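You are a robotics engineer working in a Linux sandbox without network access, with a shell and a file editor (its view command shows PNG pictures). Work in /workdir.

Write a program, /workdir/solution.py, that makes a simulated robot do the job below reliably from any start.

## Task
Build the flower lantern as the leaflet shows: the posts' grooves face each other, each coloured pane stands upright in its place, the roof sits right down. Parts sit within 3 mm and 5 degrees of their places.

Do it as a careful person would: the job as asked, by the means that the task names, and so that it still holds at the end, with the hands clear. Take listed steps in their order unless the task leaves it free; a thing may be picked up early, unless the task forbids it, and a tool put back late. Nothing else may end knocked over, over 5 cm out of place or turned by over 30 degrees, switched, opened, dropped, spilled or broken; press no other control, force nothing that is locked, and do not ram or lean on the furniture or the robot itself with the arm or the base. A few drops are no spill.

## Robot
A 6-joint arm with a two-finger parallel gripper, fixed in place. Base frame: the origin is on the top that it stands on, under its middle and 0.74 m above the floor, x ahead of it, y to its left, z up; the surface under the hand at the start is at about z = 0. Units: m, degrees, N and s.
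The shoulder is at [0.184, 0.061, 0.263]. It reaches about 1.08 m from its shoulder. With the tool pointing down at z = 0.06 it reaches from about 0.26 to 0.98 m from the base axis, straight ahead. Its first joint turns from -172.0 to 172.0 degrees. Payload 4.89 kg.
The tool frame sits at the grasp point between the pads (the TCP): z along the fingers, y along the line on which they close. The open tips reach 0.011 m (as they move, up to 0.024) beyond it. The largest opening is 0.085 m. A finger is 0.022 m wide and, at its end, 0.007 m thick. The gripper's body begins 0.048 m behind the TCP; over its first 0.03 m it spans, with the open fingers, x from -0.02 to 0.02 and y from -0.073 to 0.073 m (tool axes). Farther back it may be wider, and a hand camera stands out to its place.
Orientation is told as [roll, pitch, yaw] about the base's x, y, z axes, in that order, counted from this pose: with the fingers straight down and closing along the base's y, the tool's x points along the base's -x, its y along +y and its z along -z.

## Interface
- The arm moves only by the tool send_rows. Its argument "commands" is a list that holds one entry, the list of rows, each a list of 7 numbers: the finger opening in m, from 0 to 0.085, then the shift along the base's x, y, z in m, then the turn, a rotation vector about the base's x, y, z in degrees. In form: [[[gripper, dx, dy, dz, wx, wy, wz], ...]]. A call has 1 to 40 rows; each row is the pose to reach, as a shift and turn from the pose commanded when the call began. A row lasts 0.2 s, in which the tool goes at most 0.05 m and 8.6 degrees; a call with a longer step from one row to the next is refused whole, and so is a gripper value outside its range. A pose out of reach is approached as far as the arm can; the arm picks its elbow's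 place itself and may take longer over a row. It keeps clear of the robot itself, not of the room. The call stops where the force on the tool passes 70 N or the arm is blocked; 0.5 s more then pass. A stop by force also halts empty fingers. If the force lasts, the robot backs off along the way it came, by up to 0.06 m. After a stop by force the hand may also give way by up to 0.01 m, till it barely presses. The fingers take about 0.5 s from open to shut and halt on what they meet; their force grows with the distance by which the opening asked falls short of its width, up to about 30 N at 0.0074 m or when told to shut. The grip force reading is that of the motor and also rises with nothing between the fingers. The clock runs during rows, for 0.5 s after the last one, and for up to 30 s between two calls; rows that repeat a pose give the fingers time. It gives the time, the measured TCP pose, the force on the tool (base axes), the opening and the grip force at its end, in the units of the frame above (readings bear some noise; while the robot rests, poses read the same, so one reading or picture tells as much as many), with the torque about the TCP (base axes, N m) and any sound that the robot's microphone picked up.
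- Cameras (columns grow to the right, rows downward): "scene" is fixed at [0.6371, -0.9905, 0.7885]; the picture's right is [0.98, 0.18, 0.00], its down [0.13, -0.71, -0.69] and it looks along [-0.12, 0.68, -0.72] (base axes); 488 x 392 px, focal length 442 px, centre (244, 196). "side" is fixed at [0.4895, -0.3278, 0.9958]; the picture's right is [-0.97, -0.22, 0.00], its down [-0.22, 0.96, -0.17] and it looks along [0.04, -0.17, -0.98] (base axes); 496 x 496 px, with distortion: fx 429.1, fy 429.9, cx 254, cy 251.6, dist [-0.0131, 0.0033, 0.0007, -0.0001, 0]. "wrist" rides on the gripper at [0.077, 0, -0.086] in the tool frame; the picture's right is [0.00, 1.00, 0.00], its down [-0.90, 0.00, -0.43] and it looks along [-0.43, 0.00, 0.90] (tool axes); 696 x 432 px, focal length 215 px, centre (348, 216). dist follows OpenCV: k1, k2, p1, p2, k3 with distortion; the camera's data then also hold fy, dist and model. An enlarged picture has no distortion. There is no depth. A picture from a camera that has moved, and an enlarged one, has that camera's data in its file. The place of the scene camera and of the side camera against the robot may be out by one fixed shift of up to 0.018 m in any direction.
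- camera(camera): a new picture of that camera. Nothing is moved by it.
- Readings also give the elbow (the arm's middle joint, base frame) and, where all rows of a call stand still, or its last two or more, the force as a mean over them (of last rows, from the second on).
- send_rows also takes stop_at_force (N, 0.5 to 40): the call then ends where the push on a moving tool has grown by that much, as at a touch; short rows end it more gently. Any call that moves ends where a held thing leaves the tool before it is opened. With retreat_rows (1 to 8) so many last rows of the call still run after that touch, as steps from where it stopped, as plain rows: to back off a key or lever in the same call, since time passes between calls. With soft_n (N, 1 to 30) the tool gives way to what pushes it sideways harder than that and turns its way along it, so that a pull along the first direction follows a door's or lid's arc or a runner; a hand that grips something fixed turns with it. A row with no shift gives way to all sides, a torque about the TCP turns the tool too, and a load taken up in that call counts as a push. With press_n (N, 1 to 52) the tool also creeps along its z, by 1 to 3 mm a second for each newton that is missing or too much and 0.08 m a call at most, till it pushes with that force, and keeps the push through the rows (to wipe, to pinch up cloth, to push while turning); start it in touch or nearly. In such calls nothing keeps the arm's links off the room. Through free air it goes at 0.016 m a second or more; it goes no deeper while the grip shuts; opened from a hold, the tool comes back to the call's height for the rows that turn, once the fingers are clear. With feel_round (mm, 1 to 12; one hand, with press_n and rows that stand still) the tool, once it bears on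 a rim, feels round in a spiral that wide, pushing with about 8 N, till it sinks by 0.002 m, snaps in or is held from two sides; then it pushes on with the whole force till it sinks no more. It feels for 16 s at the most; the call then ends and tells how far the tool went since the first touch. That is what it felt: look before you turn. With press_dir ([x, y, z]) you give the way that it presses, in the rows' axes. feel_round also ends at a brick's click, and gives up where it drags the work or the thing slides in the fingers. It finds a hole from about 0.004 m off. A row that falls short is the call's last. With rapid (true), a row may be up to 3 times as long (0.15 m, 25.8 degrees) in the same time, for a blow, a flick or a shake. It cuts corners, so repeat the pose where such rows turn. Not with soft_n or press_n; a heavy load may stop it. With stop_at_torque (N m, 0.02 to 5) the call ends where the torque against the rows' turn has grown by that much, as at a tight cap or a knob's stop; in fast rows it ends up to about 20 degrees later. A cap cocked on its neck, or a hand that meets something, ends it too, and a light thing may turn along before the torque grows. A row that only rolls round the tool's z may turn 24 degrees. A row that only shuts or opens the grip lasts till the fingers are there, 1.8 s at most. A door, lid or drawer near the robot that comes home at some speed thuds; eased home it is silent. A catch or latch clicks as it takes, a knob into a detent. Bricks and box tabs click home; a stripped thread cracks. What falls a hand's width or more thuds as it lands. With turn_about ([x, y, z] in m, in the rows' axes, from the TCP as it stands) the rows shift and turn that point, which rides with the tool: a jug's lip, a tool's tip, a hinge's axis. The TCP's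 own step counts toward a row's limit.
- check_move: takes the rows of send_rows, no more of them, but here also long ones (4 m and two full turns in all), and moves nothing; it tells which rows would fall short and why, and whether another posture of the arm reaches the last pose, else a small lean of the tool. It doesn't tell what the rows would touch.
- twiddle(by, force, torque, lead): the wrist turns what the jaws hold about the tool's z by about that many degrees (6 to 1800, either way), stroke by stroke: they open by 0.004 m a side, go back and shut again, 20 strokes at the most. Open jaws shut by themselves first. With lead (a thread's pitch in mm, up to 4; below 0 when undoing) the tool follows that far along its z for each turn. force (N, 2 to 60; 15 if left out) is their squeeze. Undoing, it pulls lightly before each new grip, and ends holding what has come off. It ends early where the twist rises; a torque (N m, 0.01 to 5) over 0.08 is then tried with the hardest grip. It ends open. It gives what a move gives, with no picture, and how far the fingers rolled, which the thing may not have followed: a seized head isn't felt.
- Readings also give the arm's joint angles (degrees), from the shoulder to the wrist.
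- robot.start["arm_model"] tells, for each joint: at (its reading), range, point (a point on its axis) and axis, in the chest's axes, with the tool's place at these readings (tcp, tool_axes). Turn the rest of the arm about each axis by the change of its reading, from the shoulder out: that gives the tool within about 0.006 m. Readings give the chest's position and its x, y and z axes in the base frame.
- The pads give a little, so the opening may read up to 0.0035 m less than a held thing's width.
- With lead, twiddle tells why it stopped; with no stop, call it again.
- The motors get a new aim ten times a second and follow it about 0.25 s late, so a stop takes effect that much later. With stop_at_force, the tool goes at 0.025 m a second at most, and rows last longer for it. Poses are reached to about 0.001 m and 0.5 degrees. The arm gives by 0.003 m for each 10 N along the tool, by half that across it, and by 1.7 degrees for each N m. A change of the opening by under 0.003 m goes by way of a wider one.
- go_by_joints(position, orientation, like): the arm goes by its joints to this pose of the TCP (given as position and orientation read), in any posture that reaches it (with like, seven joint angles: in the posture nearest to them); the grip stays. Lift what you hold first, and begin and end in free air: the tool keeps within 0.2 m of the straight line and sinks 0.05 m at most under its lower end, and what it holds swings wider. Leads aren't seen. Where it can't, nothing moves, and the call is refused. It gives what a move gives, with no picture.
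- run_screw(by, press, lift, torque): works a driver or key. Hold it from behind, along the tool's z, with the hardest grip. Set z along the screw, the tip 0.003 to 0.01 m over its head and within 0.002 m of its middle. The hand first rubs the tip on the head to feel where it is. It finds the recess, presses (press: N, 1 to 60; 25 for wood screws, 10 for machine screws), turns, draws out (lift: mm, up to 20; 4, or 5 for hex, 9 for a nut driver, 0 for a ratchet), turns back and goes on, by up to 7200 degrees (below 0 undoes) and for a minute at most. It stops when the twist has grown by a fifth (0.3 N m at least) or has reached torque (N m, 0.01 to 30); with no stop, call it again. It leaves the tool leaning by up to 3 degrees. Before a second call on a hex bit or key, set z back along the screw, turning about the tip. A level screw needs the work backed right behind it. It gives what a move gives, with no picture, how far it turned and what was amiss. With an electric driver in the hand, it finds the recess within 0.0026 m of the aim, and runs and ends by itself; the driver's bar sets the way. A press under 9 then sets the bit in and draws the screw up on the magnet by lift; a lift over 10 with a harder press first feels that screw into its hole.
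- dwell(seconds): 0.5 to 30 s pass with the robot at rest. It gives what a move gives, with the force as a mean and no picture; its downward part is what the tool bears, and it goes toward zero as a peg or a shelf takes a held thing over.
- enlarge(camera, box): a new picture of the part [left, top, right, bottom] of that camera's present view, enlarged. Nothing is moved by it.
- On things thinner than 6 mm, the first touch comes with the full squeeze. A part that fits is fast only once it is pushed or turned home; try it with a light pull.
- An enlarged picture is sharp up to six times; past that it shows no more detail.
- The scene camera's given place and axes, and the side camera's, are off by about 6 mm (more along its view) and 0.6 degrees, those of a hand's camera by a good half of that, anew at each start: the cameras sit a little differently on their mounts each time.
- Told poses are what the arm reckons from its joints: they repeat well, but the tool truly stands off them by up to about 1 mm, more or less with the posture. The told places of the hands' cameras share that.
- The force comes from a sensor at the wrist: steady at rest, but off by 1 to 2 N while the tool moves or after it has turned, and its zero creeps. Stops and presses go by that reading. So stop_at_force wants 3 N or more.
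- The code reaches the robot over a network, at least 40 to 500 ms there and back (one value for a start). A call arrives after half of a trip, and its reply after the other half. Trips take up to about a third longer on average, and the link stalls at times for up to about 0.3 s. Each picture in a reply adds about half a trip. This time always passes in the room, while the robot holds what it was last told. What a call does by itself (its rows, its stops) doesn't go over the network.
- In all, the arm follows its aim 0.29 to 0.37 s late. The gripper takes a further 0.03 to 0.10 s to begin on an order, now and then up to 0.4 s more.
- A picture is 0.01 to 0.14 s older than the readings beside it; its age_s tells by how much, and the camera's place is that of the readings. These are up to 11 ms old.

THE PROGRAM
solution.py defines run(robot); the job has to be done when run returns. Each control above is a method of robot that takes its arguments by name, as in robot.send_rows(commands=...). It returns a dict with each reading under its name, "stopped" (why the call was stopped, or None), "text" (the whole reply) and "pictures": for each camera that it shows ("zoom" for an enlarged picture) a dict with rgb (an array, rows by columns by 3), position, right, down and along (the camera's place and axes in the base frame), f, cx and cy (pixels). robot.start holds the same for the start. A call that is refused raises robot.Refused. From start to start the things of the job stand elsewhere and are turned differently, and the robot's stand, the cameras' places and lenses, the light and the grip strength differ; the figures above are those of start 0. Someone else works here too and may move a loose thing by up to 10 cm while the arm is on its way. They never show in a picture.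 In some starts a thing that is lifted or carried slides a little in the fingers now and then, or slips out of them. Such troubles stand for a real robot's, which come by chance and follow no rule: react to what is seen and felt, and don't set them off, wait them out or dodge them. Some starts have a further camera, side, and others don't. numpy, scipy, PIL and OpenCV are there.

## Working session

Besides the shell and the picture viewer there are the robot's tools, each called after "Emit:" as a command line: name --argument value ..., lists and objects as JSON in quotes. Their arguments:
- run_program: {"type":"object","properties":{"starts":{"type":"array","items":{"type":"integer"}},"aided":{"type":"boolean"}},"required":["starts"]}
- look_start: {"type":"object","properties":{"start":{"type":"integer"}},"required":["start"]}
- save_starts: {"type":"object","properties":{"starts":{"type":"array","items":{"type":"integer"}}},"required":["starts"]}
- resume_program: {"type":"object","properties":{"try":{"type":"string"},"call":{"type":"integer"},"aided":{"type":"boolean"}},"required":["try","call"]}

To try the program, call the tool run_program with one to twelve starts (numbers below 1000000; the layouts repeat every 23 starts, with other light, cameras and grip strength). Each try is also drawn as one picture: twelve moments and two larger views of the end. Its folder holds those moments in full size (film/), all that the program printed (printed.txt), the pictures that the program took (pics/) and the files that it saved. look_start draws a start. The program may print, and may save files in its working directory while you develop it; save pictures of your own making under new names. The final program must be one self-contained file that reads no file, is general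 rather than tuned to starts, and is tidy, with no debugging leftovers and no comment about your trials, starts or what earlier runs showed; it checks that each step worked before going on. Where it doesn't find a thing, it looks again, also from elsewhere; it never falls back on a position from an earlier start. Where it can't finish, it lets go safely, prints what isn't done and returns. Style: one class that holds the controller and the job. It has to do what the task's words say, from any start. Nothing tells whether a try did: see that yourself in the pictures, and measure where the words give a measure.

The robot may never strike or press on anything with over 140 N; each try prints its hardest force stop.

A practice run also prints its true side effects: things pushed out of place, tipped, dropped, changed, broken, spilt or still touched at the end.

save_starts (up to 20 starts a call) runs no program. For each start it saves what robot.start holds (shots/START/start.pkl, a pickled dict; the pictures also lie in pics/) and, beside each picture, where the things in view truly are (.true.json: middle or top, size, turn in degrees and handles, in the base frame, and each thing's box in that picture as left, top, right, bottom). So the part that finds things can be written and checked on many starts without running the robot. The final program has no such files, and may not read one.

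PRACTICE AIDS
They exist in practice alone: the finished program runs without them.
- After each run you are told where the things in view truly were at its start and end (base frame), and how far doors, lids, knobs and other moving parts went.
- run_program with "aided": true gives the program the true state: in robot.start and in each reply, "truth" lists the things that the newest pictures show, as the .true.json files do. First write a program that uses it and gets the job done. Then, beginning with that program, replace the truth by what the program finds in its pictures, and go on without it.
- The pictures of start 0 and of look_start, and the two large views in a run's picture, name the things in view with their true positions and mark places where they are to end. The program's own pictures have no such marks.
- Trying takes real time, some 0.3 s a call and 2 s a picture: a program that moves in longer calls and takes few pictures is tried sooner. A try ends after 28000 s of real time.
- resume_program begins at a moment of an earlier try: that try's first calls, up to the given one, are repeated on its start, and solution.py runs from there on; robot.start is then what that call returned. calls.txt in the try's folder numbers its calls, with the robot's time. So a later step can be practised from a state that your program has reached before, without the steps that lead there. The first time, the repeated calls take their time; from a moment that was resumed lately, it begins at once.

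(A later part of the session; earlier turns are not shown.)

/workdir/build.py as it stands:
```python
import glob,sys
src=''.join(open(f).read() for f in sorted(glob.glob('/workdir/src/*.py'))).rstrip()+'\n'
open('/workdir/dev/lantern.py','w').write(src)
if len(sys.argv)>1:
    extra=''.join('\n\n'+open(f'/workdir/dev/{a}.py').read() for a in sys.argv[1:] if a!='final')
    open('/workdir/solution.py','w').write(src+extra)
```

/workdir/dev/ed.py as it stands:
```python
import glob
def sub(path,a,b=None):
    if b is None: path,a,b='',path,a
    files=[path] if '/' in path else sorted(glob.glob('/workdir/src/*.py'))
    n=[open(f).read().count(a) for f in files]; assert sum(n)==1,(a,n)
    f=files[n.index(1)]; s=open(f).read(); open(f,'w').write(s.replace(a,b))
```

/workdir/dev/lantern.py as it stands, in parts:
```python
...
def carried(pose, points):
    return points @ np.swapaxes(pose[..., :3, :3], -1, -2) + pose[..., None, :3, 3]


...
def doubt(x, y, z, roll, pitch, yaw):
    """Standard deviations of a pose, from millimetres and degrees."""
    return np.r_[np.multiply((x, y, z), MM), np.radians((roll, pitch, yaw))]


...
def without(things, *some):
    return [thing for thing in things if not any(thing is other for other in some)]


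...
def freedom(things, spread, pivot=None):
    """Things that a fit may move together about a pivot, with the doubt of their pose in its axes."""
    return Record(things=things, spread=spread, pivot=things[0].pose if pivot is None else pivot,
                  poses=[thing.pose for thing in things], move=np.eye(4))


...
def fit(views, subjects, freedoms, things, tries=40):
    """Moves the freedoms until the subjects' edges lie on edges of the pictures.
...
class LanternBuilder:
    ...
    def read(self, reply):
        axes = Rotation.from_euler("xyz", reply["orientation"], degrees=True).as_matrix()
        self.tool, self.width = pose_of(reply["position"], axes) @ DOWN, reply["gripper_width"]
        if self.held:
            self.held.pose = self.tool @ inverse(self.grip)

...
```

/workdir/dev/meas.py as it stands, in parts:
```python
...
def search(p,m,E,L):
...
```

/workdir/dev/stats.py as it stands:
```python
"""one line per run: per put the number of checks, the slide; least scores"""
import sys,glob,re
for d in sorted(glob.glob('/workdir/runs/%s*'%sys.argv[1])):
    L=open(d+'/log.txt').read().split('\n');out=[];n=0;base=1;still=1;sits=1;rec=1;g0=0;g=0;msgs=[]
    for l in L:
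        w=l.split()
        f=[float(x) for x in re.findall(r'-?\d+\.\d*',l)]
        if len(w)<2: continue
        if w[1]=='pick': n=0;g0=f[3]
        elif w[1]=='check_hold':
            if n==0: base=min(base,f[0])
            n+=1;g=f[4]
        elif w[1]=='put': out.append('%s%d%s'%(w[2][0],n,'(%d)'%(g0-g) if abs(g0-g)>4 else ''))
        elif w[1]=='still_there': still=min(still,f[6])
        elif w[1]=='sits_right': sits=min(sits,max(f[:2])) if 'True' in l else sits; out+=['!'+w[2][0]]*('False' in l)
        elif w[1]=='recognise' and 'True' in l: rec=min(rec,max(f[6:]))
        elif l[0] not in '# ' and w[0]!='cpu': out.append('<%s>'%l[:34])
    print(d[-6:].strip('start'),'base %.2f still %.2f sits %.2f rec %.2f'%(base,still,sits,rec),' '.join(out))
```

Emit:
run_program --starts '[330,342,343,344,345,346,347,348,349,350,351,352]'

```text
start 330: the program ran to its end; ended at 481 s after 317 calls; force stops 0; side effects: none; picture: runs/024_start330/film.png
truly, at the start (base frame, m): lantern post middle [0.335, -0.252, 0.08], turned 45.0 degrees; lantern post middle [0.378, -0.294, 0.08], turned -45.0 degrees; lantern post middle [0.381, -0.206, 0.08], turned -135.0 degrees; lantern post middle [0.424, -0.248, 0.08], turned 135.0 degrees; pink flower pane middle [0.717, -0.492, 0.067], turned -45.0 degrees; yellow flower pane middle [0.639, -0.57, 0.067], turned -45.0 degrees; green flower pane middle [0.756, -0.453, 0.067], turned -45.0 degrees; blue flower pane middle [0.678, -0.531, 0.067], turned -45.0 degrees; battery candle middle [0.609, -0.635, 0.028], turned 95.0 degrees; lantern roof middle [0.517, -0.204, 0.038], turned -45.0 degrees; lantern leaflet middle [0.744, -0.136, 0.133], turned -44.0 degrees
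truly, at the end (base frame, m): lantern post middle [0.526, -0.454, 0.095], turned 45.0 degrees; lantern post middle [0.465, -0.393, 0.095], turned -45.0 degrees; lantern post middle [0.526, -0.332, 0.095], turned -135.0 degrees; lantern post middle [0.587, -0.393, 0.095], turned 135.0 degrees; pink flower pane middle [0.495, -0.423, 0.098], turned -45.0 degrees; yellow flower pane middle [0.557, -0.424, 0.098], turned -135.0 degrees; green flower pane middle [0.556, -0.363, 0.098], turned -45.0 degrees; blue flower pane middle [0.496, -0.362, 0.098], turned -135.0 degrees; battery candle middle [0.526, -0.393, 0.067], turned 93.0 degrees; lantern roof middle [0.526, -0.393, 0.182], turned -45.0 degrees; lantern base middle [0.526, -0.393, 0.029], turned -45.0 degrees; lantern work board middle [0.565, -0.354, 0.017], turned -45.0 degrees
The lantern is built.
cpu 32

start 342: the program ran to its end; ended at 485 s after 306 calls; force stops 0; side effects: none; picture: runs/024_start342/film.png
truly, at the start (base frame, m): lantern post middle [0.371, -0.287, 0.08], turned 45.0 degrees; lantern post middle [0.413, -0.33, 0.08], turned -45.0 degrees; lantern post middle [0.416, -0.241, 0.08], turned -135.0 degrees; lantern post middle [0.459, -0.284, 0.08], turned 135.0 degrees; pink flower pane middle [0.752, -0.528, 0.067], turned -45.0 degrees; yellow flower pane middle [0.675, -0.605, 0.067], turned -45.0 degrees; green flower pane middle [0.791, -0.489, 0.067], turned -45.0 degrees; blue flower pane middle [0.713, -0.566, 0.067], turned -45.0 degrees; battery candle middle [0.783, -0.403, 0.033], turned -12.0 degrees; lantern roof middle [0.552, -0.24, 0.038], turned -45.0 degrees
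truly, at the end (base frame, m): lantern post middle [0.561, -0.489, 0.095], turned 45.0 degrees; lantern post middle [0.5, -0.428, 0.095], turned -45.0 degrees; lantern post middle [0.561, -0.368, 0.095], turned -135.0 degrees; lantern post middle [0.622, -0.429, 0.095], turned 135.0 degrees; pink flower pane middle [0.531, -0.458, 0.098], turned -45.0 degrees; yellow flower pane middle [0.592, -0.459, 0.098], turned -135.0 degrees; green flower pane middle [0.592, -0.398, 0.098], turned -45.0 degrees; blue flower pane middle [0.531, -0.398, 0.098], turned -135.0 degrees; battery candle middle [0.561, -0.429, 0.067], turned -72.0 degrees; lantern roof middle [0.562, -0.429, 0.182], turned -45.0 degrees; lantern base middle [0.561, -0.429, 0.029], turned -45.0 degrees; lantern work board middle [0.6, -0.39, 0.017], turned -45.0 degrees
The lantern is built.
cpu 29

start 343: the program ran to its end; ended at 479 s after 313 calls; force stops 0; side effects: none; picture: runs/024_start343/film.png
truly, at the start (base frame, m): lantern post middle [0.335, -0.252, 0.08], turned 45.0 degrees; lantern post middle [0.378, -0.294, 0.08], turned -45.0 degrees; lantern post middle [0.381, -0.206, 0.08], turned -135.0 degrees; lantern post middle [0.424, -0.248, 0.08], turned 135.0 degrees; pink flower pane middle [0.717, -0.492, 0.067], turned -45.0 degrees; yellow flower pane middle [0.639, -0.57, 0.067], turned -45.0 degrees; green flower pane middle [0.756, -0.453, 0.067], turned -45.0 degrees; blue flower pane middle [0.678, -0.531, 0.067], turned -45.0 degrees; battery candle middle [0.496, -0.565, 0.024], turned -136.0 degrees; lantern roof middle [0.474, -0.165, 0.038], turned -124.0 degrees; lantern base middle [0.526, -0.393, 0.029], turned -45.0 degrees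; lantern leaflet middle [0.759, -0.155, 0.133], turned -44.0 degrees; lantern work board middle [0.565, -0.354, 0.017], turned -45.0 degrees
truly, at the end (base frame, m): lantern post middle [0.526, -0.454, 0.095], turned 45.0 degrees; lantern post middle [0.465, -0.393, 0.095], turned -45.0 degrees; lantern post middle [0.526, -0.332, 0.095], turned -135.0 degrees; lantern post middle [0.587, -0.393, 0.095], turned 135.0 degrees; pink flower pane middle [0.495, -0.424, 0.098], turned -45.0 degrees; yellow flower pane middle [0.557, -0.424, 0.098], turned -135.0 degrees; green flower pane middle [0.557, -0.363, 0.098], turned -45.0 degrees; blue flower pane middle [0.496, -0.363, 0.098], turned -135.0 degrees; battery candle middle [0.525, -0.393, 0.067], turned -137.0 degrees; lantern roof middle [0.526, -0.394, 0.182], turned -135.0 degrees; lantern base middle [0.526, -0.393, 0.029], turned -45.0 degrees; lantern work board middle [0.565, -0.354, 0.017], turned -45.0 degrees
The lantern is built.
cpu 32

start 344: the program ran to its end; ended at 559 s after 318 calls; force stops 0; side effects: none; picture: runs/024_start344/film.png
truly, at the start (base frame, m): lantern post middle [0.335, -0.393, 0.08], turned 45.0 degrees; lantern post middle [0.378, -0.436, 0.08], turned -45.0 degrees; lantern post middle [0.381, -0.347, 0.08], turned -135.0 degrees; lantern post middle [0.424, -0.39, 0.08], turned 135.0 degrees; pink flower pane middle [0.717, -0.634, 0.067], turned -45.0 degrees; yellow flower pane middle [0.639, -0.711, 0.067], turned -45.0 degrees; green flower pane middle [0.756, -0.595, 0.067], turned -45.0 degrees; blue flower pane middle [0.678, -0.672, 0.067], turned -45.0 degrees; battery candle middle [0.682, -0.542, 0.033], turned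 -29.0 degrees; lantern roof middle [0.517, -0.346, 0.038], turned -45.0 degrees; lantern base middle [0.526, -0.535, 0.029], turned -45.0 degrees; lantern work board middle [0.565, -0.496, 0.017], turned -45.0 degrees; lantern leaflet middle [0.745, -0.289, 0.133], turned -46.0 degrees
truly, at the end (base frame, m): lantern post middle [0.526, -0.595, 0.095], turned 45.0 degrees; lantern post middle [0.465, -0.535, 0.095], turned -45.0 degrees; lantern post middle [0.526, -0.474, 0.095], turned -135.0 degrees; lantern post middle [0.587, -0.534, 0.095], turned 135.0 degrees; pink flower pane middle [0.495, -0.565, 0.098], turned -45.0 degrees; yellow flower pane middle [0.557, -0.565, 0.098], turned -135.0 degrees; green flower pane middle [0.557, -0.504, 0.098], turned -45.0 degrees; blue flower pane middle [0.497, -0.504, 0.098], turned -135.0 degrees; battery candle middle [0.526, -0.535, 0.067], turned -29.0 degrees; lantern roof middle [0.526, -0.535, 0.182], turned -45.0 degrees; lantern base middle [0.526, -0.535, 0.029], turned -45.0 degrees; lantern work board middle [0.565, -0.496, 0.017], turned -45.0 degrees
The lantern is built.
cpu 30

start 345: the program ran to its end; ended at 467 s after 307 calls; force stops 0; side effects: none; picture: runs/024_start345/film.png
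truly, at the start (base frame, m): lantern post middle [0.371, -0.287, 0.08], turned 45.0 degrees; lantern post middle [0.413, -0.33, 0.08], turned -45.0 degrees; lantern post middle [0.416, -0.241, 0.08], turned -135.0 degrees; lantern post middle [0.459, -0.284, 0.08], turned 135.0 degrees; pink flower pane middle [0.752, -0.528, 0.067], turned -45.0 degrees; yellow flower pane middle [0.675, -0.605, 0.067], turned -45.0 degrees; green flower pane middle [0.791, -0.489, 0.067], turned -45.0 degrees; blue flower pane middle [0.713, -0.566, 0.067], turned -45.0 degrees; battery candle middle [0.517, -0.609, 0.024], turned 115.0 degrees; lantern roof middle [0.552, -0.24, 0.038], turned -45.0 degrees
truly, at the end (base frame, m): lantern post middle [0.562, -0.49, 0.095], turned 45.0 degrees; lantern post middle [0.501, -0.428, 0.095], turned -45.0 degrees; lantern post middle [0.562, -0.368, 0.095], turned -135.0 degrees; lantern post middle [0.622, -0.428, 0.095], turned 135.0 degrees; pink flower pane middle [0.531, -0.459, 0.098], turned -45.0 degrees; yellow flower pane middle [0.593, -0.459, 0.098], turned -135.0 degrees; green flower pane middle [0.593, -0.398, 0.098], turned -45.0 degrees; blue flower pane middle [0.532, -0.398, 0.098], turned -135.0 degrees; battery candle middle [0.562, -0.429, 0.067], turned 114.0 degrees; lantern roof middle [0.562, -0.429, 0.182], turned -45.0 degrees; lantern base middle [0.561, -0.429, 0.029], turned -45.0 degrees; lantern work board middle [0.6, -0.39, 0.017], turned -45.0 degrees; lantern leaflet middle [0.856, -0.251, 0.133], turned -45.0 degrees
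The lantern is built.
cpu 31

start 346: the program ran to its end; ended at 541 s after 317 calls; force stops 0; side effects: none; picture: runs/024_start346/film.png
truly, at the start (base frame, m): lantern post middle [0.264, -0.393, 0.08], turned 45.0 degrees; lantern post middle [0.307, -0.436, 0.08], turned -45.0 degrees; lantern post middle [0.31, -0.347, 0.08], turned -135.0 degrees; lantern post middle [0.353, -0.39, 0.08], turned 135.0 degrees; pink flower pane middle [0.646, -0.634, 0.067], turned -45.0 degrees; yellow flower pane middle [0.568, -0.711, 0.067], turned -45.0 degrees; green flower pane middle [0.685, -0.595, 0.067], turned -45.0 degrees; blue flower pane middle [0.607, -0.672, 0.067], turned -45.0 degrees; battery candle middle [0.384, -0.726, 0.024], turned 63.0 degrees; lantern roof middle [0.446, -0.346, 0.038], turned -45.0 degrees; lantern leaflet middle [0.683, -0.304, 0.133], turned -46.0 degrees
truly, at the end (base frame, m): lantern post middle [0.455, -0.596, 0.095], turned 45.0 degrees; lantern post middle [0.395, -0.535, 0.095], turned -45.0 degrees; lantern post middle [0.455, -0.474, 0.095], turned -135.0 degrees; lantern post middle [0.516, -0.535, 0.095], turned 135.0 degrees; pink flower pane middle [0.425, -0.565, 0.098], turned -45.0 degrees; yellow flower pane middle [0.486, -0.565, 0.098], turned -135.0 degrees; green flower pane middle [0.486, -0.505, 0.098], turned -45.0 degrees; blue flower pane middle [0.425, -0.505, 0.098], turned -135.0 degrees; battery candle middle [0.455, -0.535, 0.067], turned 63.0 degrees; lantern roof middle [0.456, -0.535, 0.182], turned -45.0 degrees; lantern base middle [0.455, -0.535, 0.029], turned -45.0 degrees; lantern work board middle [0.494, -0.496, 0.017], turned -45.0 degrees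; lantern leaflet middle [0.683, -0.304, 0.133], turned -46.0 degrees
The lantern is built.
cpu 32

start 347: the program ran to its end; ended at 536 s after 332 calls; force stops 0; side effects: none; picture: runs/024_start347/film.png
truly, at the start (base frame, m): lantern post middle [0.264, -0.393, 0.08], turned 45.0 degrees; lantern post middle [0.307, -0.436, 0.08], turned -45.0 degrees; lantern post middle [0.31, -0.347, 0.08], turned -135.0 degrees; lantern post middle [0.353, -0.39, 0.08], turned 135.0 degrees; pink flower pane middle [0.646, -0.634, 0.067], turned -45.0 degrees; yellow flower pane middle [0.568, -0.711, 0.067], turned -45.0 degrees; green flower pane middle [0.685, -0.595, 0.067], turned -45.0 degrees; blue flower pane middle [0.607, -0.672, 0.067], turned -45.0 degrees; battery candle middle [0.62, -0.476, 0.033], turned -87.0 degrees; lantern roof middle [0.446, -0.346, 0.038], turned -45.0 degrees; lantern base middle [0.455, -0.535, 0.029], turned -45.0 degrees; lantern work board middle [0.494, -0.496, 0.017], turned -45.0 degrees
truly, at the end (base frame, m): lantern post middle [0.456, -0.595, 0.095], turned 45.0 degrees; lantern post middle [0.395, -0.535, 0.095], turned -45.0 degrees; lantern post middle [0.456, -0.474, 0.095], turned -135.0 degrees; lantern post middle [0.516, -0.534, 0.095], turned 135.0 degrees; pink flower pane middle [0.426, -0.565, 0.098], turned -45.0 degrees; yellow flower pane middle [0.487, -0.565, 0.098], turned -135.0 degrees; green flower pane middle [0.486, -0.504, 0.098], turned -45.0 degrees; blue flower pane middle [0.425, -0.505, 0.098], turned -135.0 degrees; battery candle middle [0.456, -0.534, 0.067], turned -84.0 degrees; lantern roof middle [0.456, -0.534, 0.182], turned -44.0 degrees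; lantern base middle [0.456, -0.535, 0.029], turned -45.0 degrees; lantern work board middle [0.494, -0.496, 0.017], turned -45.0 degrees; lantern leaflet middle [0.715, -0.324, 0.133], turned -47.0 degrees
candle: it is no longer where it was
The lantern is built.
cpu 35

start 348: the program ran to its end; ended at 670 s after 332 calls; force stops 0; side effects: none; picture: runs/024_start348/film.png
truly, at the start (base frame, m): lantern post middle [0.3, -0.358, 0.08], turned 45.0 degrees; lantern post middle [0.342, -0.4, 0.08], turned -45.0 degrees; lantern post middle [0.346, -0.312, 0.08], turned -135.0 degrees; lantern post middle [0.388, -0.354, 0.08], turned 135.0 degrees; pink flower pane middle [0.682, -0.598, 0.067], turned -45.0 degrees; yellow flower pane middle [0.604, -0.676, 0.067], turned -45.0 degrees; green flower pane middle [0.721, -0.559, 0.067], turned -45.0 degrees; blue flower pane middle [0.643, -0.637, 0.067], turned -45.0 degrees; battery candle middle [0.534, -0.663, 0.033], turned -76.0 degrees; lantern roof middle [0.482, -0.31, 0.038], turned -45.0 degrees; lantern base middle [0.491, -0.499, 0.029], turned -45.0 degrees; lantern work board middle [0.53, -0.46, 0.017], turned -45.0 degrees
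truly, at the end (base frame, m): lantern post middle [0.491, -0.56, 0.095], turned 45.0 degrees; lantern post middle [0.43, -0.499, 0.095], turned -45.0 degrees; lantern post middle [0.491, -0.438, 0.095], turned -135.0 degrees; lantern post middle [0.552, -0.499, 0.095], turned 135.0 degrees; pink flower pane middle [0.461, -0.53, 0.098], turned -45.0 degrees; yellow flower pane middle [0.522, -0.529, 0.098], turned -135.0 degrees; green flower pane middle [0.521, -0.468, 0.098], turned -45.0 degrees; blue flower pane middle [0.46, -0.468, 0.098], turned -135.0 degrees; battery candle middle [0.49, -0.5, 0.067], turned -91.0 degrees; lantern roof middle [0.491, -0.499, 0.182], turned -45.0 degrees; lantern base middle [0.491, -0.499, 0.029], turned -45.0 degrees; lantern work board middle [0.53, -0.46, 0.017], turned -45.0 degrees; lantern leaflet middle [0.742, -0.274, 0.133], turned -44.0 degrees
roof: it is no longer where it was
The lantern is built.
cpu 33

start 349: the program ran to its end; ended at 499 s after 309 calls; force stops 0; side effects: none; picture: runs/024_start349/film.png
truly, at the start (base frame, m): lantern post middle [0.335, -0.322, 0.08], turned 45.0 degrees; lantern post middle [0.378, -0.365, 0.08], turned -45.0 degrees; lantern post middle [0.381, -0.276, 0.08], turned -135.0 degrees; lantern post middle [0.424, -0.319, 0.08], turned 135.0 degrees; pink flower pane middle [0.717, -0.563, 0.067], turned -45.0 degrees; yellow flower pane middle [0.639, -0.641, 0.067], turned -45.0 degrees; green flower pane middle [0.756, -0.524, 0.067], turned -45.0 degrees; blue flower pane middle [0.678, -0.602, 0.067], turned -45.0 degrees; battery candle middle [0.414, -0.626, 0.024], turned -138.0 degrees; lantern roof middle [0.517, -0.275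, 0.038], turned -45.0 degrees
truly, at the end (base frame, m): lantern post middle [0.526, -0.525, 0.095], turned 45.0 degrees; lantern post middle [0.465, -0.464, 0.095], turned -45.0 degrees; lantern post middle [0.526, -0.403, 0.095], turned -135.0 degrees; lantern post middle [0.587, -0.464, 0.095], turned 135.0 degrees; pink flower pane middle [0.497, -0.494, 0.098], turned -45.0 degrees; yellow flower pane middle [0.557, -0.494, 0.098], turned -135.0 degrees; green flower pane middle [0.557, -0.433, 0.098], turned -45.0 degrees; blue flower pane middle [0.497, -0.433, 0.098], turned -135.0 degrees; battery candle middle [0.527, -0.463, 0.067], turned -143.0 degrees; lantern roof middle [0.526, -0.464, 0.182], turned -45.0 degrees; lantern base middle [0.526, -0.464, 0.029], turned -45.0 degrees; lantern work board middle [0.565, -0.425, 0.017], turned -45.0 degrees
The lantern is built.
cpu 32

start 350: the program ran to its end; ended at 582 s after 344 calls; force stops 0; side effects: none; picture: runs/024_start350/film.png
truly, at the start (base frame, m): lantern post middle [0.3, -0.358, 0.08], turned 45.0 degrees; lantern post middle [0.342, -0.4, 0.08], turned -45.0 degrees; lantern post middle [0.346, -0.312, 0.08], turned -135.0 degrees; lantern post middle [0.388, -0.354, 0.08], turned 135.0 degrees; pink flower pane middle [0.682, -0.598, 0.067], turned -45.0 degrees; yellow flower pane middle [0.604, -0.676, 0.067], turned -45.0 degrees; green flower pane middle [0.721, -0.559, 0.067], turned -45.0 degrees; blue flower pane middle [0.643, -0.637, 0.067], turned -45.0 degrees; battery candle middle [0.347, -0.71, 0.024], turned -130.0 degrees; lantern roof middle [0.482, -0.31, 0.038], turned -45.0 degrees; lantern leaflet middle [0.684, -0.232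, 0.133], turned -46.0 degrees
truly, at the end (base frame, m): lantern post middle [0.491, -0.56, 0.095], turned 45.0 degrees; lantern post middle [0.43, -0.499, 0.095], turned -45.0 degrees; lantern post middle [0.491, -0.438, 0.095], turned -135.0 degrees; lantern post middle [0.552, -0.499, 0.095], turned 135.0 degrees; pink flower pane middle [0.46, -0.53, 0.098], turned -45.0 degrees; yellow flower pane middle [0.521, -0.529, 0.098], turned -135.0 degrees; green flower pane middle [0.521, -0.469, 0.098], turned -45.0 degrees; blue flower pane middle [0.461, -0.468, 0.098], turned -135.0 degrees; battery candle middle [0.491, -0.499, 0.067], turned -130.0 degrees; lantern roof middle [0.49, -0.499, 0.182], turned -45.0 degrees; lantern base middle [0.491, -0.499, 0.029], turned -45.0 degrees; lantern work board middle [0.53, -0.46, 0.017], turned -45.0 degrees
The lantern is built.
cpu 40

start 351: the program ran to its end; ended at 503 s after 328 calls; force stops 0; side effects: none; picture: runs/024_start351/film.png
truly, at the start (base frame, m): lantern post middle [0.371, -0.287, 0.08], turned 45.0 degrees; lantern post middle [0.413, -0.33, 0.08], turned -45.0 degrees; lantern post middle [0.416, -0.241, 0.08], turned -135.0 degrees; lantern post middle [0.459, -0.284, 0.08], turned 135.0 degrees; pink flower pane middle [0.752, -0.528, 0.067], turned -45.0 degrees; yellow flower pane middle [0.675, -0.605, 0.067], turned -45.0 degrees; green flower pane middle [0.791, -0.489, 0.067], turned -45.0 degrees; blue flower pane middle [0.713, -0.566, 0.067], turned -45.0 degrees; battery candle middle [0.787, -0.617, 0.033], turned 0.0 degrees; lantern roof middle [0.552, -0.24, 0.038], turned -45.0 degrees; lantern base middle [0.561, -0.429, 0.029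], turned -45.0 degrees; lantern work board middle [0.6, -0.39, 0.017], turned -45.0 degrees; lantern leaflet middle [0.777, -0.185, 0.133], turned -44.0 degrees
truly, at the end (base frame, m): lantern post middle [0.561, -0.489, 0.095], turned 45.0 degrees; lantern post middle [0.501, -0.428, 0.095], turned -45.0 degrees; lantern post middle [0.561, -0.368, 0.095], turned -135.0 degrees; lantern post middle [0.622, -0.428, 0.095], turned 135.0 degrees; pink flower pane middle [0.531, -0.459, 0.098], turned -45.0 degrees; yellow flower pane middle [0.592, -0.459, 0.098], turned -135.0 degrees; green flower pane middle [0.592, -0.398, 0.098], turned -45.0 degrees; blue flower pane middle [0.532, -0.398, 0.098], turned -135.0 degrees; battery candle middle [0.561, -0.428, 0.067], turned 0.0 degrees; lantern roof middle [0.562, -0.429, 0.182], turned -45.0 degrees; lantern base middle [0.561, -0.429, 0.029], turned -45.0 degrees; lantern work board middle [0.6, -0.39, 0.017], turned -45.0 degrees; lantern leaflet middle [0.777, -0.185, 0.133], turned -44.0 degrees
The lantern is built.
cpu 31

start 352: the program ran to its end; ended at 510 s after 318 calls; force stops 0; side effects: none; picture: runs/024_start352/film.png
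truly, at the start (base frame, m): lantern post middle [0.264, -0.393, 0.08], turned 45.0 degrees; lantern post middle [0.307, -0.436, 0.08], turned -45.0 degrees; lantern post middle [0.31, -0.347, 0.08], turned -135.0 degrees; lantern post middle [0.353, -0.39, 0.08], turned 135.0 degrees; pink flower pane middle [0.646, -0.634, 0.067], turned -45.0 degrees; yellow flower pane middle [0.568, -0.711, 0.067], turned -45.0 degrees; green flower pane middle [0.685, -0.595, 0.067], turned -45.0 degrees; blue flower pane middle [0.607, -0.672, 0.067], turned -45.0 degrees; battery candle middle [0.6, -0.577, 0.033], turned -45.0 degrees; lantern roof middle [0.446, -0.346, 0.038], turned -45.0 degrees; lantern leaflet middle [0.706, -0.314, 0.133], turned -46.0 degrees; lantern work board middle [0.494, -0.496, 0.017], turned -45.0 degrees; lantern base middle [0.455, -0.535, 0.029], turned -45.0 degrees
truly, at the end (base frame, m): lantern post middle [0.455, -0.596, 0.095], turned 46.0 degrees; lantern post middle [0.394, -0.535, 0.095], turned -45.0 degrees; lantern post middle [0.455, -0.474, 0.095], turned -135.0 degrees; lantern post middle [0.516, -0.535, 0.095], turned 135.0 degrees; pink flower pane middle [0.424, -0.565, 0.098], turned -46.0 degrees; yellow flower pane middle [0.485, -0.566, 0.098], turned -136.0 degrees; green flower pane middle [0.486, -0.504, 0.098], turned -45.0 degrees; blue flower pane middle [0.425, -0.504, 0.098], turned -136.0 degrees; battery candle middle [0.455, -0.535, 0.067], turned -45.0 degrees; lantern roof middle [0.455, -0.535, 0.182], turned -45.0 degrees; lantern base middle [0.455, -0.535, 0.029], turned -45.0 degrees; lantern work board middle [0.494, -0.496, 0.017], turned -45.0 degrees; lantern leaflet middle [0.706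, -0.314, 0.133], turned -46.0 degrees
The lantern is built.
cpu 30
```

```bash
cd /workdir; python dev/stats.py 024; head -28 runs/024_start350/log.txt | cut -c1-200
```

```text
330 base 0.40 still 0.58 sits 0.61 rec 0.56 c2 p2 p2 p2 p2 g2 b2 y2 p2 r3 <The lantern is built.>
342 base 0.52 still 0.60 sits 0.59 rec 0.63 c2 p2 p2 p2 p2 g2 b2(11) y2 p2 r2 <The lantern is built.>
343 base 0.59 still 0.63 sits 0.62 rec 0.70 c2 p2 p2(25) p2 p2 g2 b3 y2 p3(9) r2 <The lantern is built.>
344 base 0.52 still 0.63 sits 0.57 rec 0.64 c2 p4 p2 p2 p2 g2 b2 y2 p2 r2 <The lantern is built.>
345 base 0.59 still 0.67 sits 0.65 rec 0.64 c2 p2 p2 p2 p2 g2(4) b2 y2 p2 r2 <The lantern is built.>
346 base 0.56 still 0.61 sits 0.65 rec 0.68 c2 p2 p2 p2 p2 g4 b2 y2 p2 r2 <The lantern is built.>
347 base 0.58 still 0.66 sits 0.61 rec 0.71 <candle: it is no longer where it w> c2 p2 p2 p2 p2 g2 b2(4) y2 p2 r2 <The lantern is built.>
348 base 0.46 still 0.64 sits 0.58 rec 0.62 c2 p2 p2 p2 p2 g2 b2 y2 p2 <roof: it is no longer where it was> r2 <The lantern is built.>
349 base 0.60 still 0.62 sits 0.65 rec 0.68 c2 p2(8) p2 p2 p2 g2 b2 y2 p3 r2 <The lantern is built.>
350 base 0.60 still 0.53 sits 0.53 rec 0.69 c2 p2 p2 p2 p2 g2 b2 y2 p2 r2 <The lantern is built.>
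351 base 0.43 still 0.61 sits 0.63 rec 0.64 c2 p2 p2 p2 p2 g4 b2(13) y2 p4 r2 <The lantern is built.>
352 base 0.63 still 0.66 sits 0.69 rec 0.70 c2 p2 p2 p2 p2 g2 b2 y2(4) p2 r4 <The lantern is built.>
#5 locate_board [ 529.3 -458.5    0. ] [  0.    0.  -44.8] 
#11 calibrate mount [0.6 0.7 1.7] [ 0.4 -0.1  0.1] board [ 529.4 -457.9    0.2] [  0.    0.  -44.9] 0.66 
#11 guesses base 2 [ -0.6 -55.1  44.1] [  0.  -0. -90.] | [ -0.6 -55.1  43.9] [-0. -0. -0.] 
#11 guesses roof 4 [-140.1   71.7   24.1] [-0.  0. 90.] | [-140.2   71.9   23.7] [-0. -0.  0.] 
#11 guesses candle 0  
#25 calibrate mount [-2.6 -0.8  0.5] [ 0.3 -0.   0.2] board [ 530.3 -460.3    0.6] [  0.    0.1 -44.9] 0.74 
#25 recognise green pane True [204.6  64.8  66.4] [-0.  -0.1  0.1] [0.77] 
#25 recognise blue pane True [204.6 -44.9  66.4] [-0.  -0.1 -0.1] [0.8] 
#25 recognise yellow pane True [204.7 -99.8  66.4] [-0.  -0.1 -0.1] [0.87] 
#25 recognise pink pane True [204.4  10.   66.4] [-0.  -0.1 -0. ] [0.78] 
#25 recognise base True [ -0.5 -55.2  43.1] [  0.1  -0.  -90.1] [0.8] 
#25 recognise post True [-175.1  -89.8   79. ] [-0.  -0.1 -0.6] [0.74 0.74 0.64 0.57 0.68] 
#25 recognise post True [-175.2  -24.8   78.9] [  0.    0.1 179.5] [0.51 0.52 0.58 0.7  0.65] 
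#25 recognise post True [-235.   -89.7   79. ] [-0.1  0.  89.7] [0.62 0.62 0.71 0.65 0.55] 
#25 recognise post True [-235.3  -25.2   79. ] [  0.1  -0.  -90.5] [0.59 0.59 0.48 0.59 0.69] 
#33 guesses candle 0  
#41 guesses candle 1 [-47.7 144.9  69.9] [110.2  11.8 105.4] 
#47 recognise candle False [-45.  137.9  63.7] [-165.9   68.4 -159.4] [0.02] 
#55 guesses candle 0  
#63 guesses candle 1 [  47.1 -305.5   14.7] [ -0.1   0.  101.1] 
#69 recognise candle True [  47.3 -305.8   15.1] [-0.  -0.1 -0.3] [0.89] 
#69 plan_from candle cost 1.1 w 0.038 rooms [10.  4.] pick [ -0.   0. -70.] to base [ 0.  0. 15.] [0. 0. 0.] lean 0 
#71 still_there candle [  47.2 -305.5   15. ] [-0.  -0.1 -0.3] [0.9 0.9] 
#73 still_there candle [  47.3 -305.5   15. ] [-0.  -0.1 -0.2] [0.53 0.89] 
#77 pick candle w 0.0372 grip [ -0.   -0.  -16.9] [ 0.  0. 25.] 
#81 check_hold 0.80 0.79 grip [ -0.4   0.4 -17.4] [-0.  0. 25.] off [-0.9  0.7 44.9] [0.  0.1 0.1] 
#86 check_hold 0.84 0.83 grip [ -0.5   0.  -17.4] [-0.  0. 25.] off [ 0.2 -0.4 15.9] [-0.1  0.2  0.1] 
   #89 stopped in row 3: the force on the tool changed by as much a [] [0.4913, -0.4995, 0.0758] 161.3
```

```bash
cd /workdir && cat > /tmp/s2.py <<'E'
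import glob,re
R={}
for d in sorted(glob.glob('/workdir/runs/*/log.txt')):
    n=int(re.search(r'start(\d+)',d).group(1))
    if int(d.split('/')[-2][:3])<10: continue
    L=open(d).read().split('\n')
    c=[l for l in L if 'recognise candle True' in l][:1]; r=[l for l in L if 'guesses roof' in l][:1]
    g=[l for l in L if 'guesses candle' in l][:1]
    if c and r and g: R.setdefault(n%23,[]).append((n,re.search(r'\[.*?\]',c[0]).group(0),g[0].split()[3],(re.search(r'\[.*?\]',r[0]) or [None])[0]))
for k in range(23): print(k,R.get(k,[])[-2:])
E
python /tmp/s2.py
```

```text
0 [(322, '[  96.1 -214.2   15. ]', '1', '[-140.1   71.9   23.6]'), (345, '[  95.9 -214.2   15.4]', '1', '[-140.    71.6   24. ]')]
1 [(323, '[  84.6 -241.    15.1]', '1', '[-140.2   71.8   23.6]'), (346, '[  84.6 -241.3   15. ]', '1', '[-140.2   72.    23.3]')]
2 [(324, '[ 74.7 103.   23.9]', '1', '[-140.1   71.8   23.7]'), (347, '[ 74.7 102.9  23.4]', '1', '[-140.2   71.9   23.6]')]
3 [(279, '[ 145.6 -139.9   23.7]', '1', '[-140.1   71.8   23.8]'), (348, '[ 145.5 -140.1   24.2]', '1', '[-140.2   71.8   23.9]')]
4 [(326, '[  34.7 -249.    15.1]', '1', '[-140.2   71.8   23.5]'), (349, '[  35.3 -249.1   14.4]', '1', '[-140.1   71.8   23.9]')]
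5 [(350, '[  47.3 -305.8   15.1]', '0', '[-140.1   71.7   24.1]')]
6 [(305, '[292.5 -29.   23.8]', '1', '[-140.2   71.8   23.7]'), (351, '[292.4 -29.1  23.9]', '3', '[-140.2   71.9   23.6]')]
7 [(283, '[131.4  16.9  24.4]', '1', '[-140.3   71.9   23.4]'), (352, '[131.6  16.9  24.3]', '1', '[-140.1   71.9   23.7]')]
8 [(284, '[ 229.3 -165.4   20.3]', '2', '[-140.2   71.5   24.1]'), (330, '[ 229.6 -165.    20. ]', '1', '[-140.3   71.7   24. ]')]
9 [(285, '[88.9 52.9 24.1]', '1', '[-209.9   68.9   23.8]'), (331, '[88.9 53.1 23.6]', '1', '[-209.7   68.7   24.4]')]
10 [(286, '[  7.7 110.4  23.2]', '2', '[-140.3   71.8   23.4]'), (332, '[  7.5 109.8  24. ]', '2', '[-140.3   72.    23.4]')]
11 [(287, '[114.7 -14.2  24.2]', '1', '[-191.2   71.6   23.8]'), (333, '[114.5 -14.1  23.8]', '1', '[-191.1   71.7   23.9]')]
12 [(311, '[ -30.  -163.6   19.9]', '1', '[-140.    71.6   24.3]'), (334, '[ -29.8 -163.8   20.3]', '1', '[-140.2   71.9   23.6]')]
13 [(335, '[ 197.2 -165.5   19.7]', '1', '[-140.1   71.7   24.1]')]
14 [(313, '[-187.4 -133.    23.8]', '2', '[-140.2   71.8   23.5]'), (336, '[-187.2 -132.9   23.5]', '3', '[-140.2   71.6   24. ]')]
15 [(314, '[289.3 -70.8  23.4]', '2', '[-140.2   72.    23.6]'), (337, '[289.7 -71.   23.6]', '4', '[-140.1   71.9   23.8]')]
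16 [(338, '[152.6 104.6  23.9]', '1', '[-140.1   71.7   24.1]')]
17 [(339, '[-22.4  68.4  24.3]', '1', '[-140.1   71.9   23.7]')]
18 [(340, '[  67.5 -165.6   19.3]', '1', '[-140.1   71.5   24.2]')]
19 [(318, '[101.7 -43.   24.3]', '1', '[-140.2   71.8   23.6]'), (341, '[101.5 -43.   24. ]', '1', '[-140.2   71.8   23.8]')]
20 [(342, '[138.2 119.9  24.1]', '1', '[-140.2   71.7   24.1]')]
21 [(297, '[ 100.4 -197.6   15. ]', '1', '[-197.9   68.9   24.5]'), (343, '[  99.7 -197.3   14.7]', '1', '[-198.2   69.2   23.6]')]
22 [(344, '[114.6  49.9  23.9]', '1', '[-140.2   71.8   23.8]')]
```

```bash
cd /workdir && sed -i 's/for m in \[(0, -0.05, 0).*\]:/for m in [(0.3,-0.33,0),(-0.25,-0.33,0),(0.33,0.08,0)]:/; s/for ang in (-95.*:/for ang in ():/' /tmp/s.py && ./p /tmp/s.py; sed -n 539p src/60_job.py
```

```text
0 []
1 []
2 []
3 []
4 []
5 []
6 []
7 []
8 []
9 []
10 []
11 []
12 []
13 []
14 []
15 []
16 []
17 []
18 []
19 []
20 []
21 []
22 []
        return fit(views, [trial], [freedom([trial], doubt(0.8, 0.8, 1, 1, 1, 1))], [trial, *without(things, part)]) > 0.35
```

```bash
cd /workdir && cat > /tmp/e.py <<'E'
from ed import sub
sub('''        places = [thing.pose[:3, 3].copy(), *carried(self.board.pose, np.array(
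            [(0, -0.05, 0), (-0.27, -0.1, 0), (0, -0.3, 0), (0.27, -0.1, 0), (-0.3, 0.15, 0), (0, 0.08, 0)]))]
        for seed, middle in enumerate(places):
''','''        for seed, middle in enumerate(np.vstack([thing.pose[:3, 3], carried(self.board.pose, SEARCH_AREAS)])):
''')
sub('''(0.06, -0.23, 0)]
''','''(0.06, -0.23, 0)]
SEARCH_AREAS = np.array([(0, -0.05, 0), (0, -0.3, 0), (-0.27, -0.1, 0), (0.27, -0.1, 0), (-0.3, 0.15, 0),
                         (0, 0.08, 0), (0.3, -0.33, 0), (-0.25, -0.33, 0), (0.33, 0.08, 0)])
''')
sub('''        return fit(views, [trial], [freedom([trial], doubt(0.8, 0.8, 1, 1, 1, 1))], [trial, *without(things, part)]) > 0.35
''','''        play = freedom([trial], doubt(0.8, 0.8, 1, 1, 1, 1))
        return fit(views, [trial], [play], [trial, *without(things, part)]) > 0.35
''')
E
./p /tmp/e.py; python build.py harness dA drops; awk 'length>120{print FILENAME": "FNR": "length}' src/*.py
```

```text
(no output)
```

Emit:
run_program --starts '[342,343,344,348]'

```text
start 342: the program ran to its end; ended at 727 s after 425 calls; force stops 0; side effects: none; picture: runs/025_start342/film.png
truly, at the start (base frame, m): lantern post middle [0.371, -0.287, 0.08], turned 45.0 degrees; lantern post middle [0.413, -0.33, 0.08], turned -45.0 degrees; lantern post middle [0.416, -0.241, 0.08], turned -135.0 degrees; lantern post middle [0.459, -0.284, 0.08], turned 135.0 degrees; pink flower pane middle [0.752, -0.528, 0.067], turned -45.0 degrees; yellow flower pane middle [0.675, -0.605, 0.067], turned -45.0 degrees; green flower pane middle [0.791, -0.489, 0.067], turned -45.0 degrees; blue flower pane middle [0.713, -0.566, 0.067], turned -45.0 degrees; battery candle middle [0.783, -0.403, 0.033], turned -12.0 degrees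; lantern roof middle [0.552, -0.24, 0.038], turned -45.0 degrees
truly, at the end (base frame, m): lantern post middle [0.561, -0.489, 0.095], turned 45.0 degrees; lantern post middle [0.501, -0.428, 0.095], turned -45.0 degrees; lantern post middle [0.562, -0.368, 0.095], turned -135.0 degrees; lantern post middle [0.459, -0.283, 0.08], turned 135.0 degrees; pink flower pane middle [0.752, -0.528, 0.067], turned -45.0 degrees; yellow flower pane middle [0.675, -0.605, 0.067], turned -45.0 degrees; green flower pane middle [0.791, -0.489, 0.067], turned -45.0 degrees; blue flower pane middle [0.713, -0.566, 0.067], turned -45.0 degrees; battery candle middle [0.561, -0.428, 0.067], turned -73.0 degrees; lantern roof middle [0.562, -0.428, 0.182], turned -45.0 degrees; lantern base middle [0.562, -0.428, 0.029], turned -45.0 degrees; lantern work board middle [0.6, -0.39, 0.017], turned -45.0 degrees
ost: dropped
SKIP post the post is nowhere to be seen
post: dropped
post: it is no longer where it was
post: dropped
roof: dropped
The lantern is built.
cpu 83

start 343: the program ran to its end; ended at 698 s after 436 calls; force stops 0; side effects: none; picture: runs/025_start343/film.png
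truly, at the start (base frame, m): lantern post middle [0.335, -0.252, 0.08], turned 45.0 degrees; lantern post middle [0.378, -0.294, 0.08], turned -45.0 degrees; lantern post middle [0.381, -0.206, 0.08], turned -135.0 degrees; lantern post middle [0.424, -0.248, 0.08], turned 135.0 degrees; pink flower pane middle [0.717, -0.492, 0.067], turned -45.0 degrees; yellow flower pane middle [0.639, -0.57, 0.067], turned -45.0 degrees; green flower pane middle [0.756, -0.453, 0.067], turned -45.0 degrees; blue flower pane middle [0.678, -0.531, 0.067], turned -45.0 degrees; battery candle middle [0.496, -0.565, 0.024], turned -136.0 degrees; lantern roof middle [0.474, -0.165, 0.038], turned -124.0 degrees; lantern base middle [0.526, -0.393, 0.029], turned -45.0 degrees; lantern leaflet middle [0.759, -0.155, 0.133], turned -44.0 degrees; lantern work board middle [0.565, -0.354, 0.017], turned -45.0 degrees
truly, at the end (base frame, m): lantern post middle [0.526, -0.454, 0.095], turned 45.0 degrees; lantern post middle [0.465, -0.393, 0.095], turned -45.0 degrees; lantern post middle [0.526, -0.333, 0.095], turned -135.0 degrees; lantern post middle [0.587, -0.394, 0.095], turned 135.0 degrees; pink flower pane middle [0.495, -0.424, 0.098], turned -45.0 degrees; yellow flower pane middle [0.556, -0.424, 0.098], turned -135.0 degrees; green flower pane middle [0.556, -0.364, 0.098], turned -45.0 degrees; blue flower pane middle [0.495, -0.363, 0.098], turned -135.0 degrees; battery candle middle [0.526, -0.394, 0.067], turned -114.0 degrees; lantern roof middle [0.526, -0.393, 0.182], turned -135.0 degrees; lantern base middle [0.526, -0.393, 0.029], turned -45.0 degrees; lantern leaflet middle [0.759, -0.155, 0.133], turned -44.0 degrees; lantern work board middle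 [0.565, -0.355, 0.017], turned -45.0 degrees
candle: dropped
post: dropped
post: dropped
post: dropped
post: dropped
roof: dropped
The lantern is built.
cpu 46

start 344: the program ran to its end; ended at 906 s after 494 calls; force stops 0; side effects: none; picture: runs/025_start344/film.png
truly, at the start (base frame, m): lantern post middle [0.335, -0.393, 0.08], turned 45.0 degrees; lantern post middle [0.378, -0.436, 0.08], turned -45.0 degrees; lantern post middle [0.381, -0.347, 0.08], turned -135.0 degrees; lantern post middle [0.424, -0.39, 0.08], turned 135.0 degrees; pink flower pane middle [0.717, -0.634, 0.067], turned -45.0 degrees; yellow flower pane middle [0.639, -0.711, 0.067], turned -45.0 degrees; green flower pane middle [0.756, -0.595, 0.067], turned -45.0 degrees; blue flower pane middle [0.678, -0.672, 0.067], turned -45.0 degrees; battery candle middle [0.682, -0.542, 0.033], turned -29.0 degrees; lantern roof middle [0.517, -0.346, 0.038], turned -45.0 degrees; lantern base middle [0.526, -0.535, 0.029], turned -45.0 degrees; lantern work board middle [0.565, -0.496, 0.017], turned -45.0 degrees; lantern leaflet middle [0.745, -0.289, 0.133], turned -46.0 degrees
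truly, at the end (base frame, m): lantern post middle [0.526, -0.595, 0.095], turned 45.0 degrees; lantern post middle [0.465, -0.535, 0.095], turned -44.0 degrees; lantern post middle [0.526, -0.473, 0.095], turned -135.0 degrees; lantern post middle [0.587, -0.534, 0.095], turned 135.0 degrees; pink flower pane middle [0.496, -0.565, 0.098], turned -45.0 degrees; yellow flower pane middle [0.557, -0.565, 0.098], turned -135.0 degrees; green flower pane middle [0.556, -0.504, 0.098], turned -45.0 degrees; blue flower pane middle [0.496, -0.504, 0.098], turned -135.0 degrees; battery candle middle [0.525, -0.535, 0.067], turned 168.0 degrees; lantern roof middle [0.526, -0.534, 0.182], turned -45.0 degrees; lantern base middle [0.526, -0.535, 0.029], turned -45.0 degrees; lantern work board middle [0.565, -0.496, 0.017], turned -45.0 degrees
candle: dropped
post: dropped
post: dropped
post: dropped
post: dropped
roof: dropped
The lantern is built.
cpu 50

start 348: the program ran to its end; ended at 903 s after 430 calls; force stops 0; side effects: none; picture: runs/025_start348/film.png
truly, at the start (base frame, m): lantern post middle [0.3, -0.358, 0.08], turned 45.0 degrees; lantern post middle [0.342, -0.4, 0.08], turned -45.0 degrees; lantern post middle [0.346, -0.312, 0.08], turned -135.0 degrees; lantern post middle [0.388, -0.354, 0.08], turned 135.0 degrees; pink flower pane middle [0.682, -0.598, 0.067], turned -45.0 degrees; yellow flower pane middle [0.604, -0.676, 0.067], turned -45.0 degrees; green flower pane middle [0.721, -0.559, 0.067], turned -45.0 degrees; blue flower pane middle [0.643, -0.637, 0.067], turned -45.0 degrees; battery candle middle [0.534, -0.663, 0.033], turned -76.0 degrees; lantern roof middle [0.482, -0.31, 0.038], turned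 -45.0 degrees; lantern base middle [0.491, -0.499, 0.029], turned -45.0 degrees; lantern work board middle [0.53, -0.46, 0.017], turned -45.0 degrees
truly, at the end (base frame, m): lantern post middle [0.491, -0.56, 0.095], turned 135.0 degrees; lantern post middle [0.43, -0.499, 0.095], turned -45.0 degrees; lantern post middle [0.491, -0.438, 0.095], turned -135.0 degrees; lantern post middle [0.552, -0.499, 0.095], turned 135.0 degrees; pink flower pane middle [0.46, -0.53, 0.098], turned -45.0 degrees; yellow flower pane middle [0.521, -0.53, 0.098], turned -135.0 degrees; green flower pane middle [0.522, -0.469, 0.098], turned -46.0 degrees; blue flower pane middle [0.461, -0.469, 0.098], turned -135.0 degrees; battery candle middle [0.491, -0.499, 0.067], turned 104.0 degrees; lantern roof middle [0.491, -0.499, 0.182], turned -45.0 degrees; lantern base middle [0.491, -0.499, 0.029], turned -45.0 degrees; lantern leaflet middle [0.742, -0.274, 0.133], turned -44.0 degrees; lantern work board middle [0.53, -0.46, 0.017], turned -45.0 degrees
candle: dropped
post: dropped
post: dropped
post: dropped
post: dropped
roof: dropped
The lantern is built.
cpu 45
```

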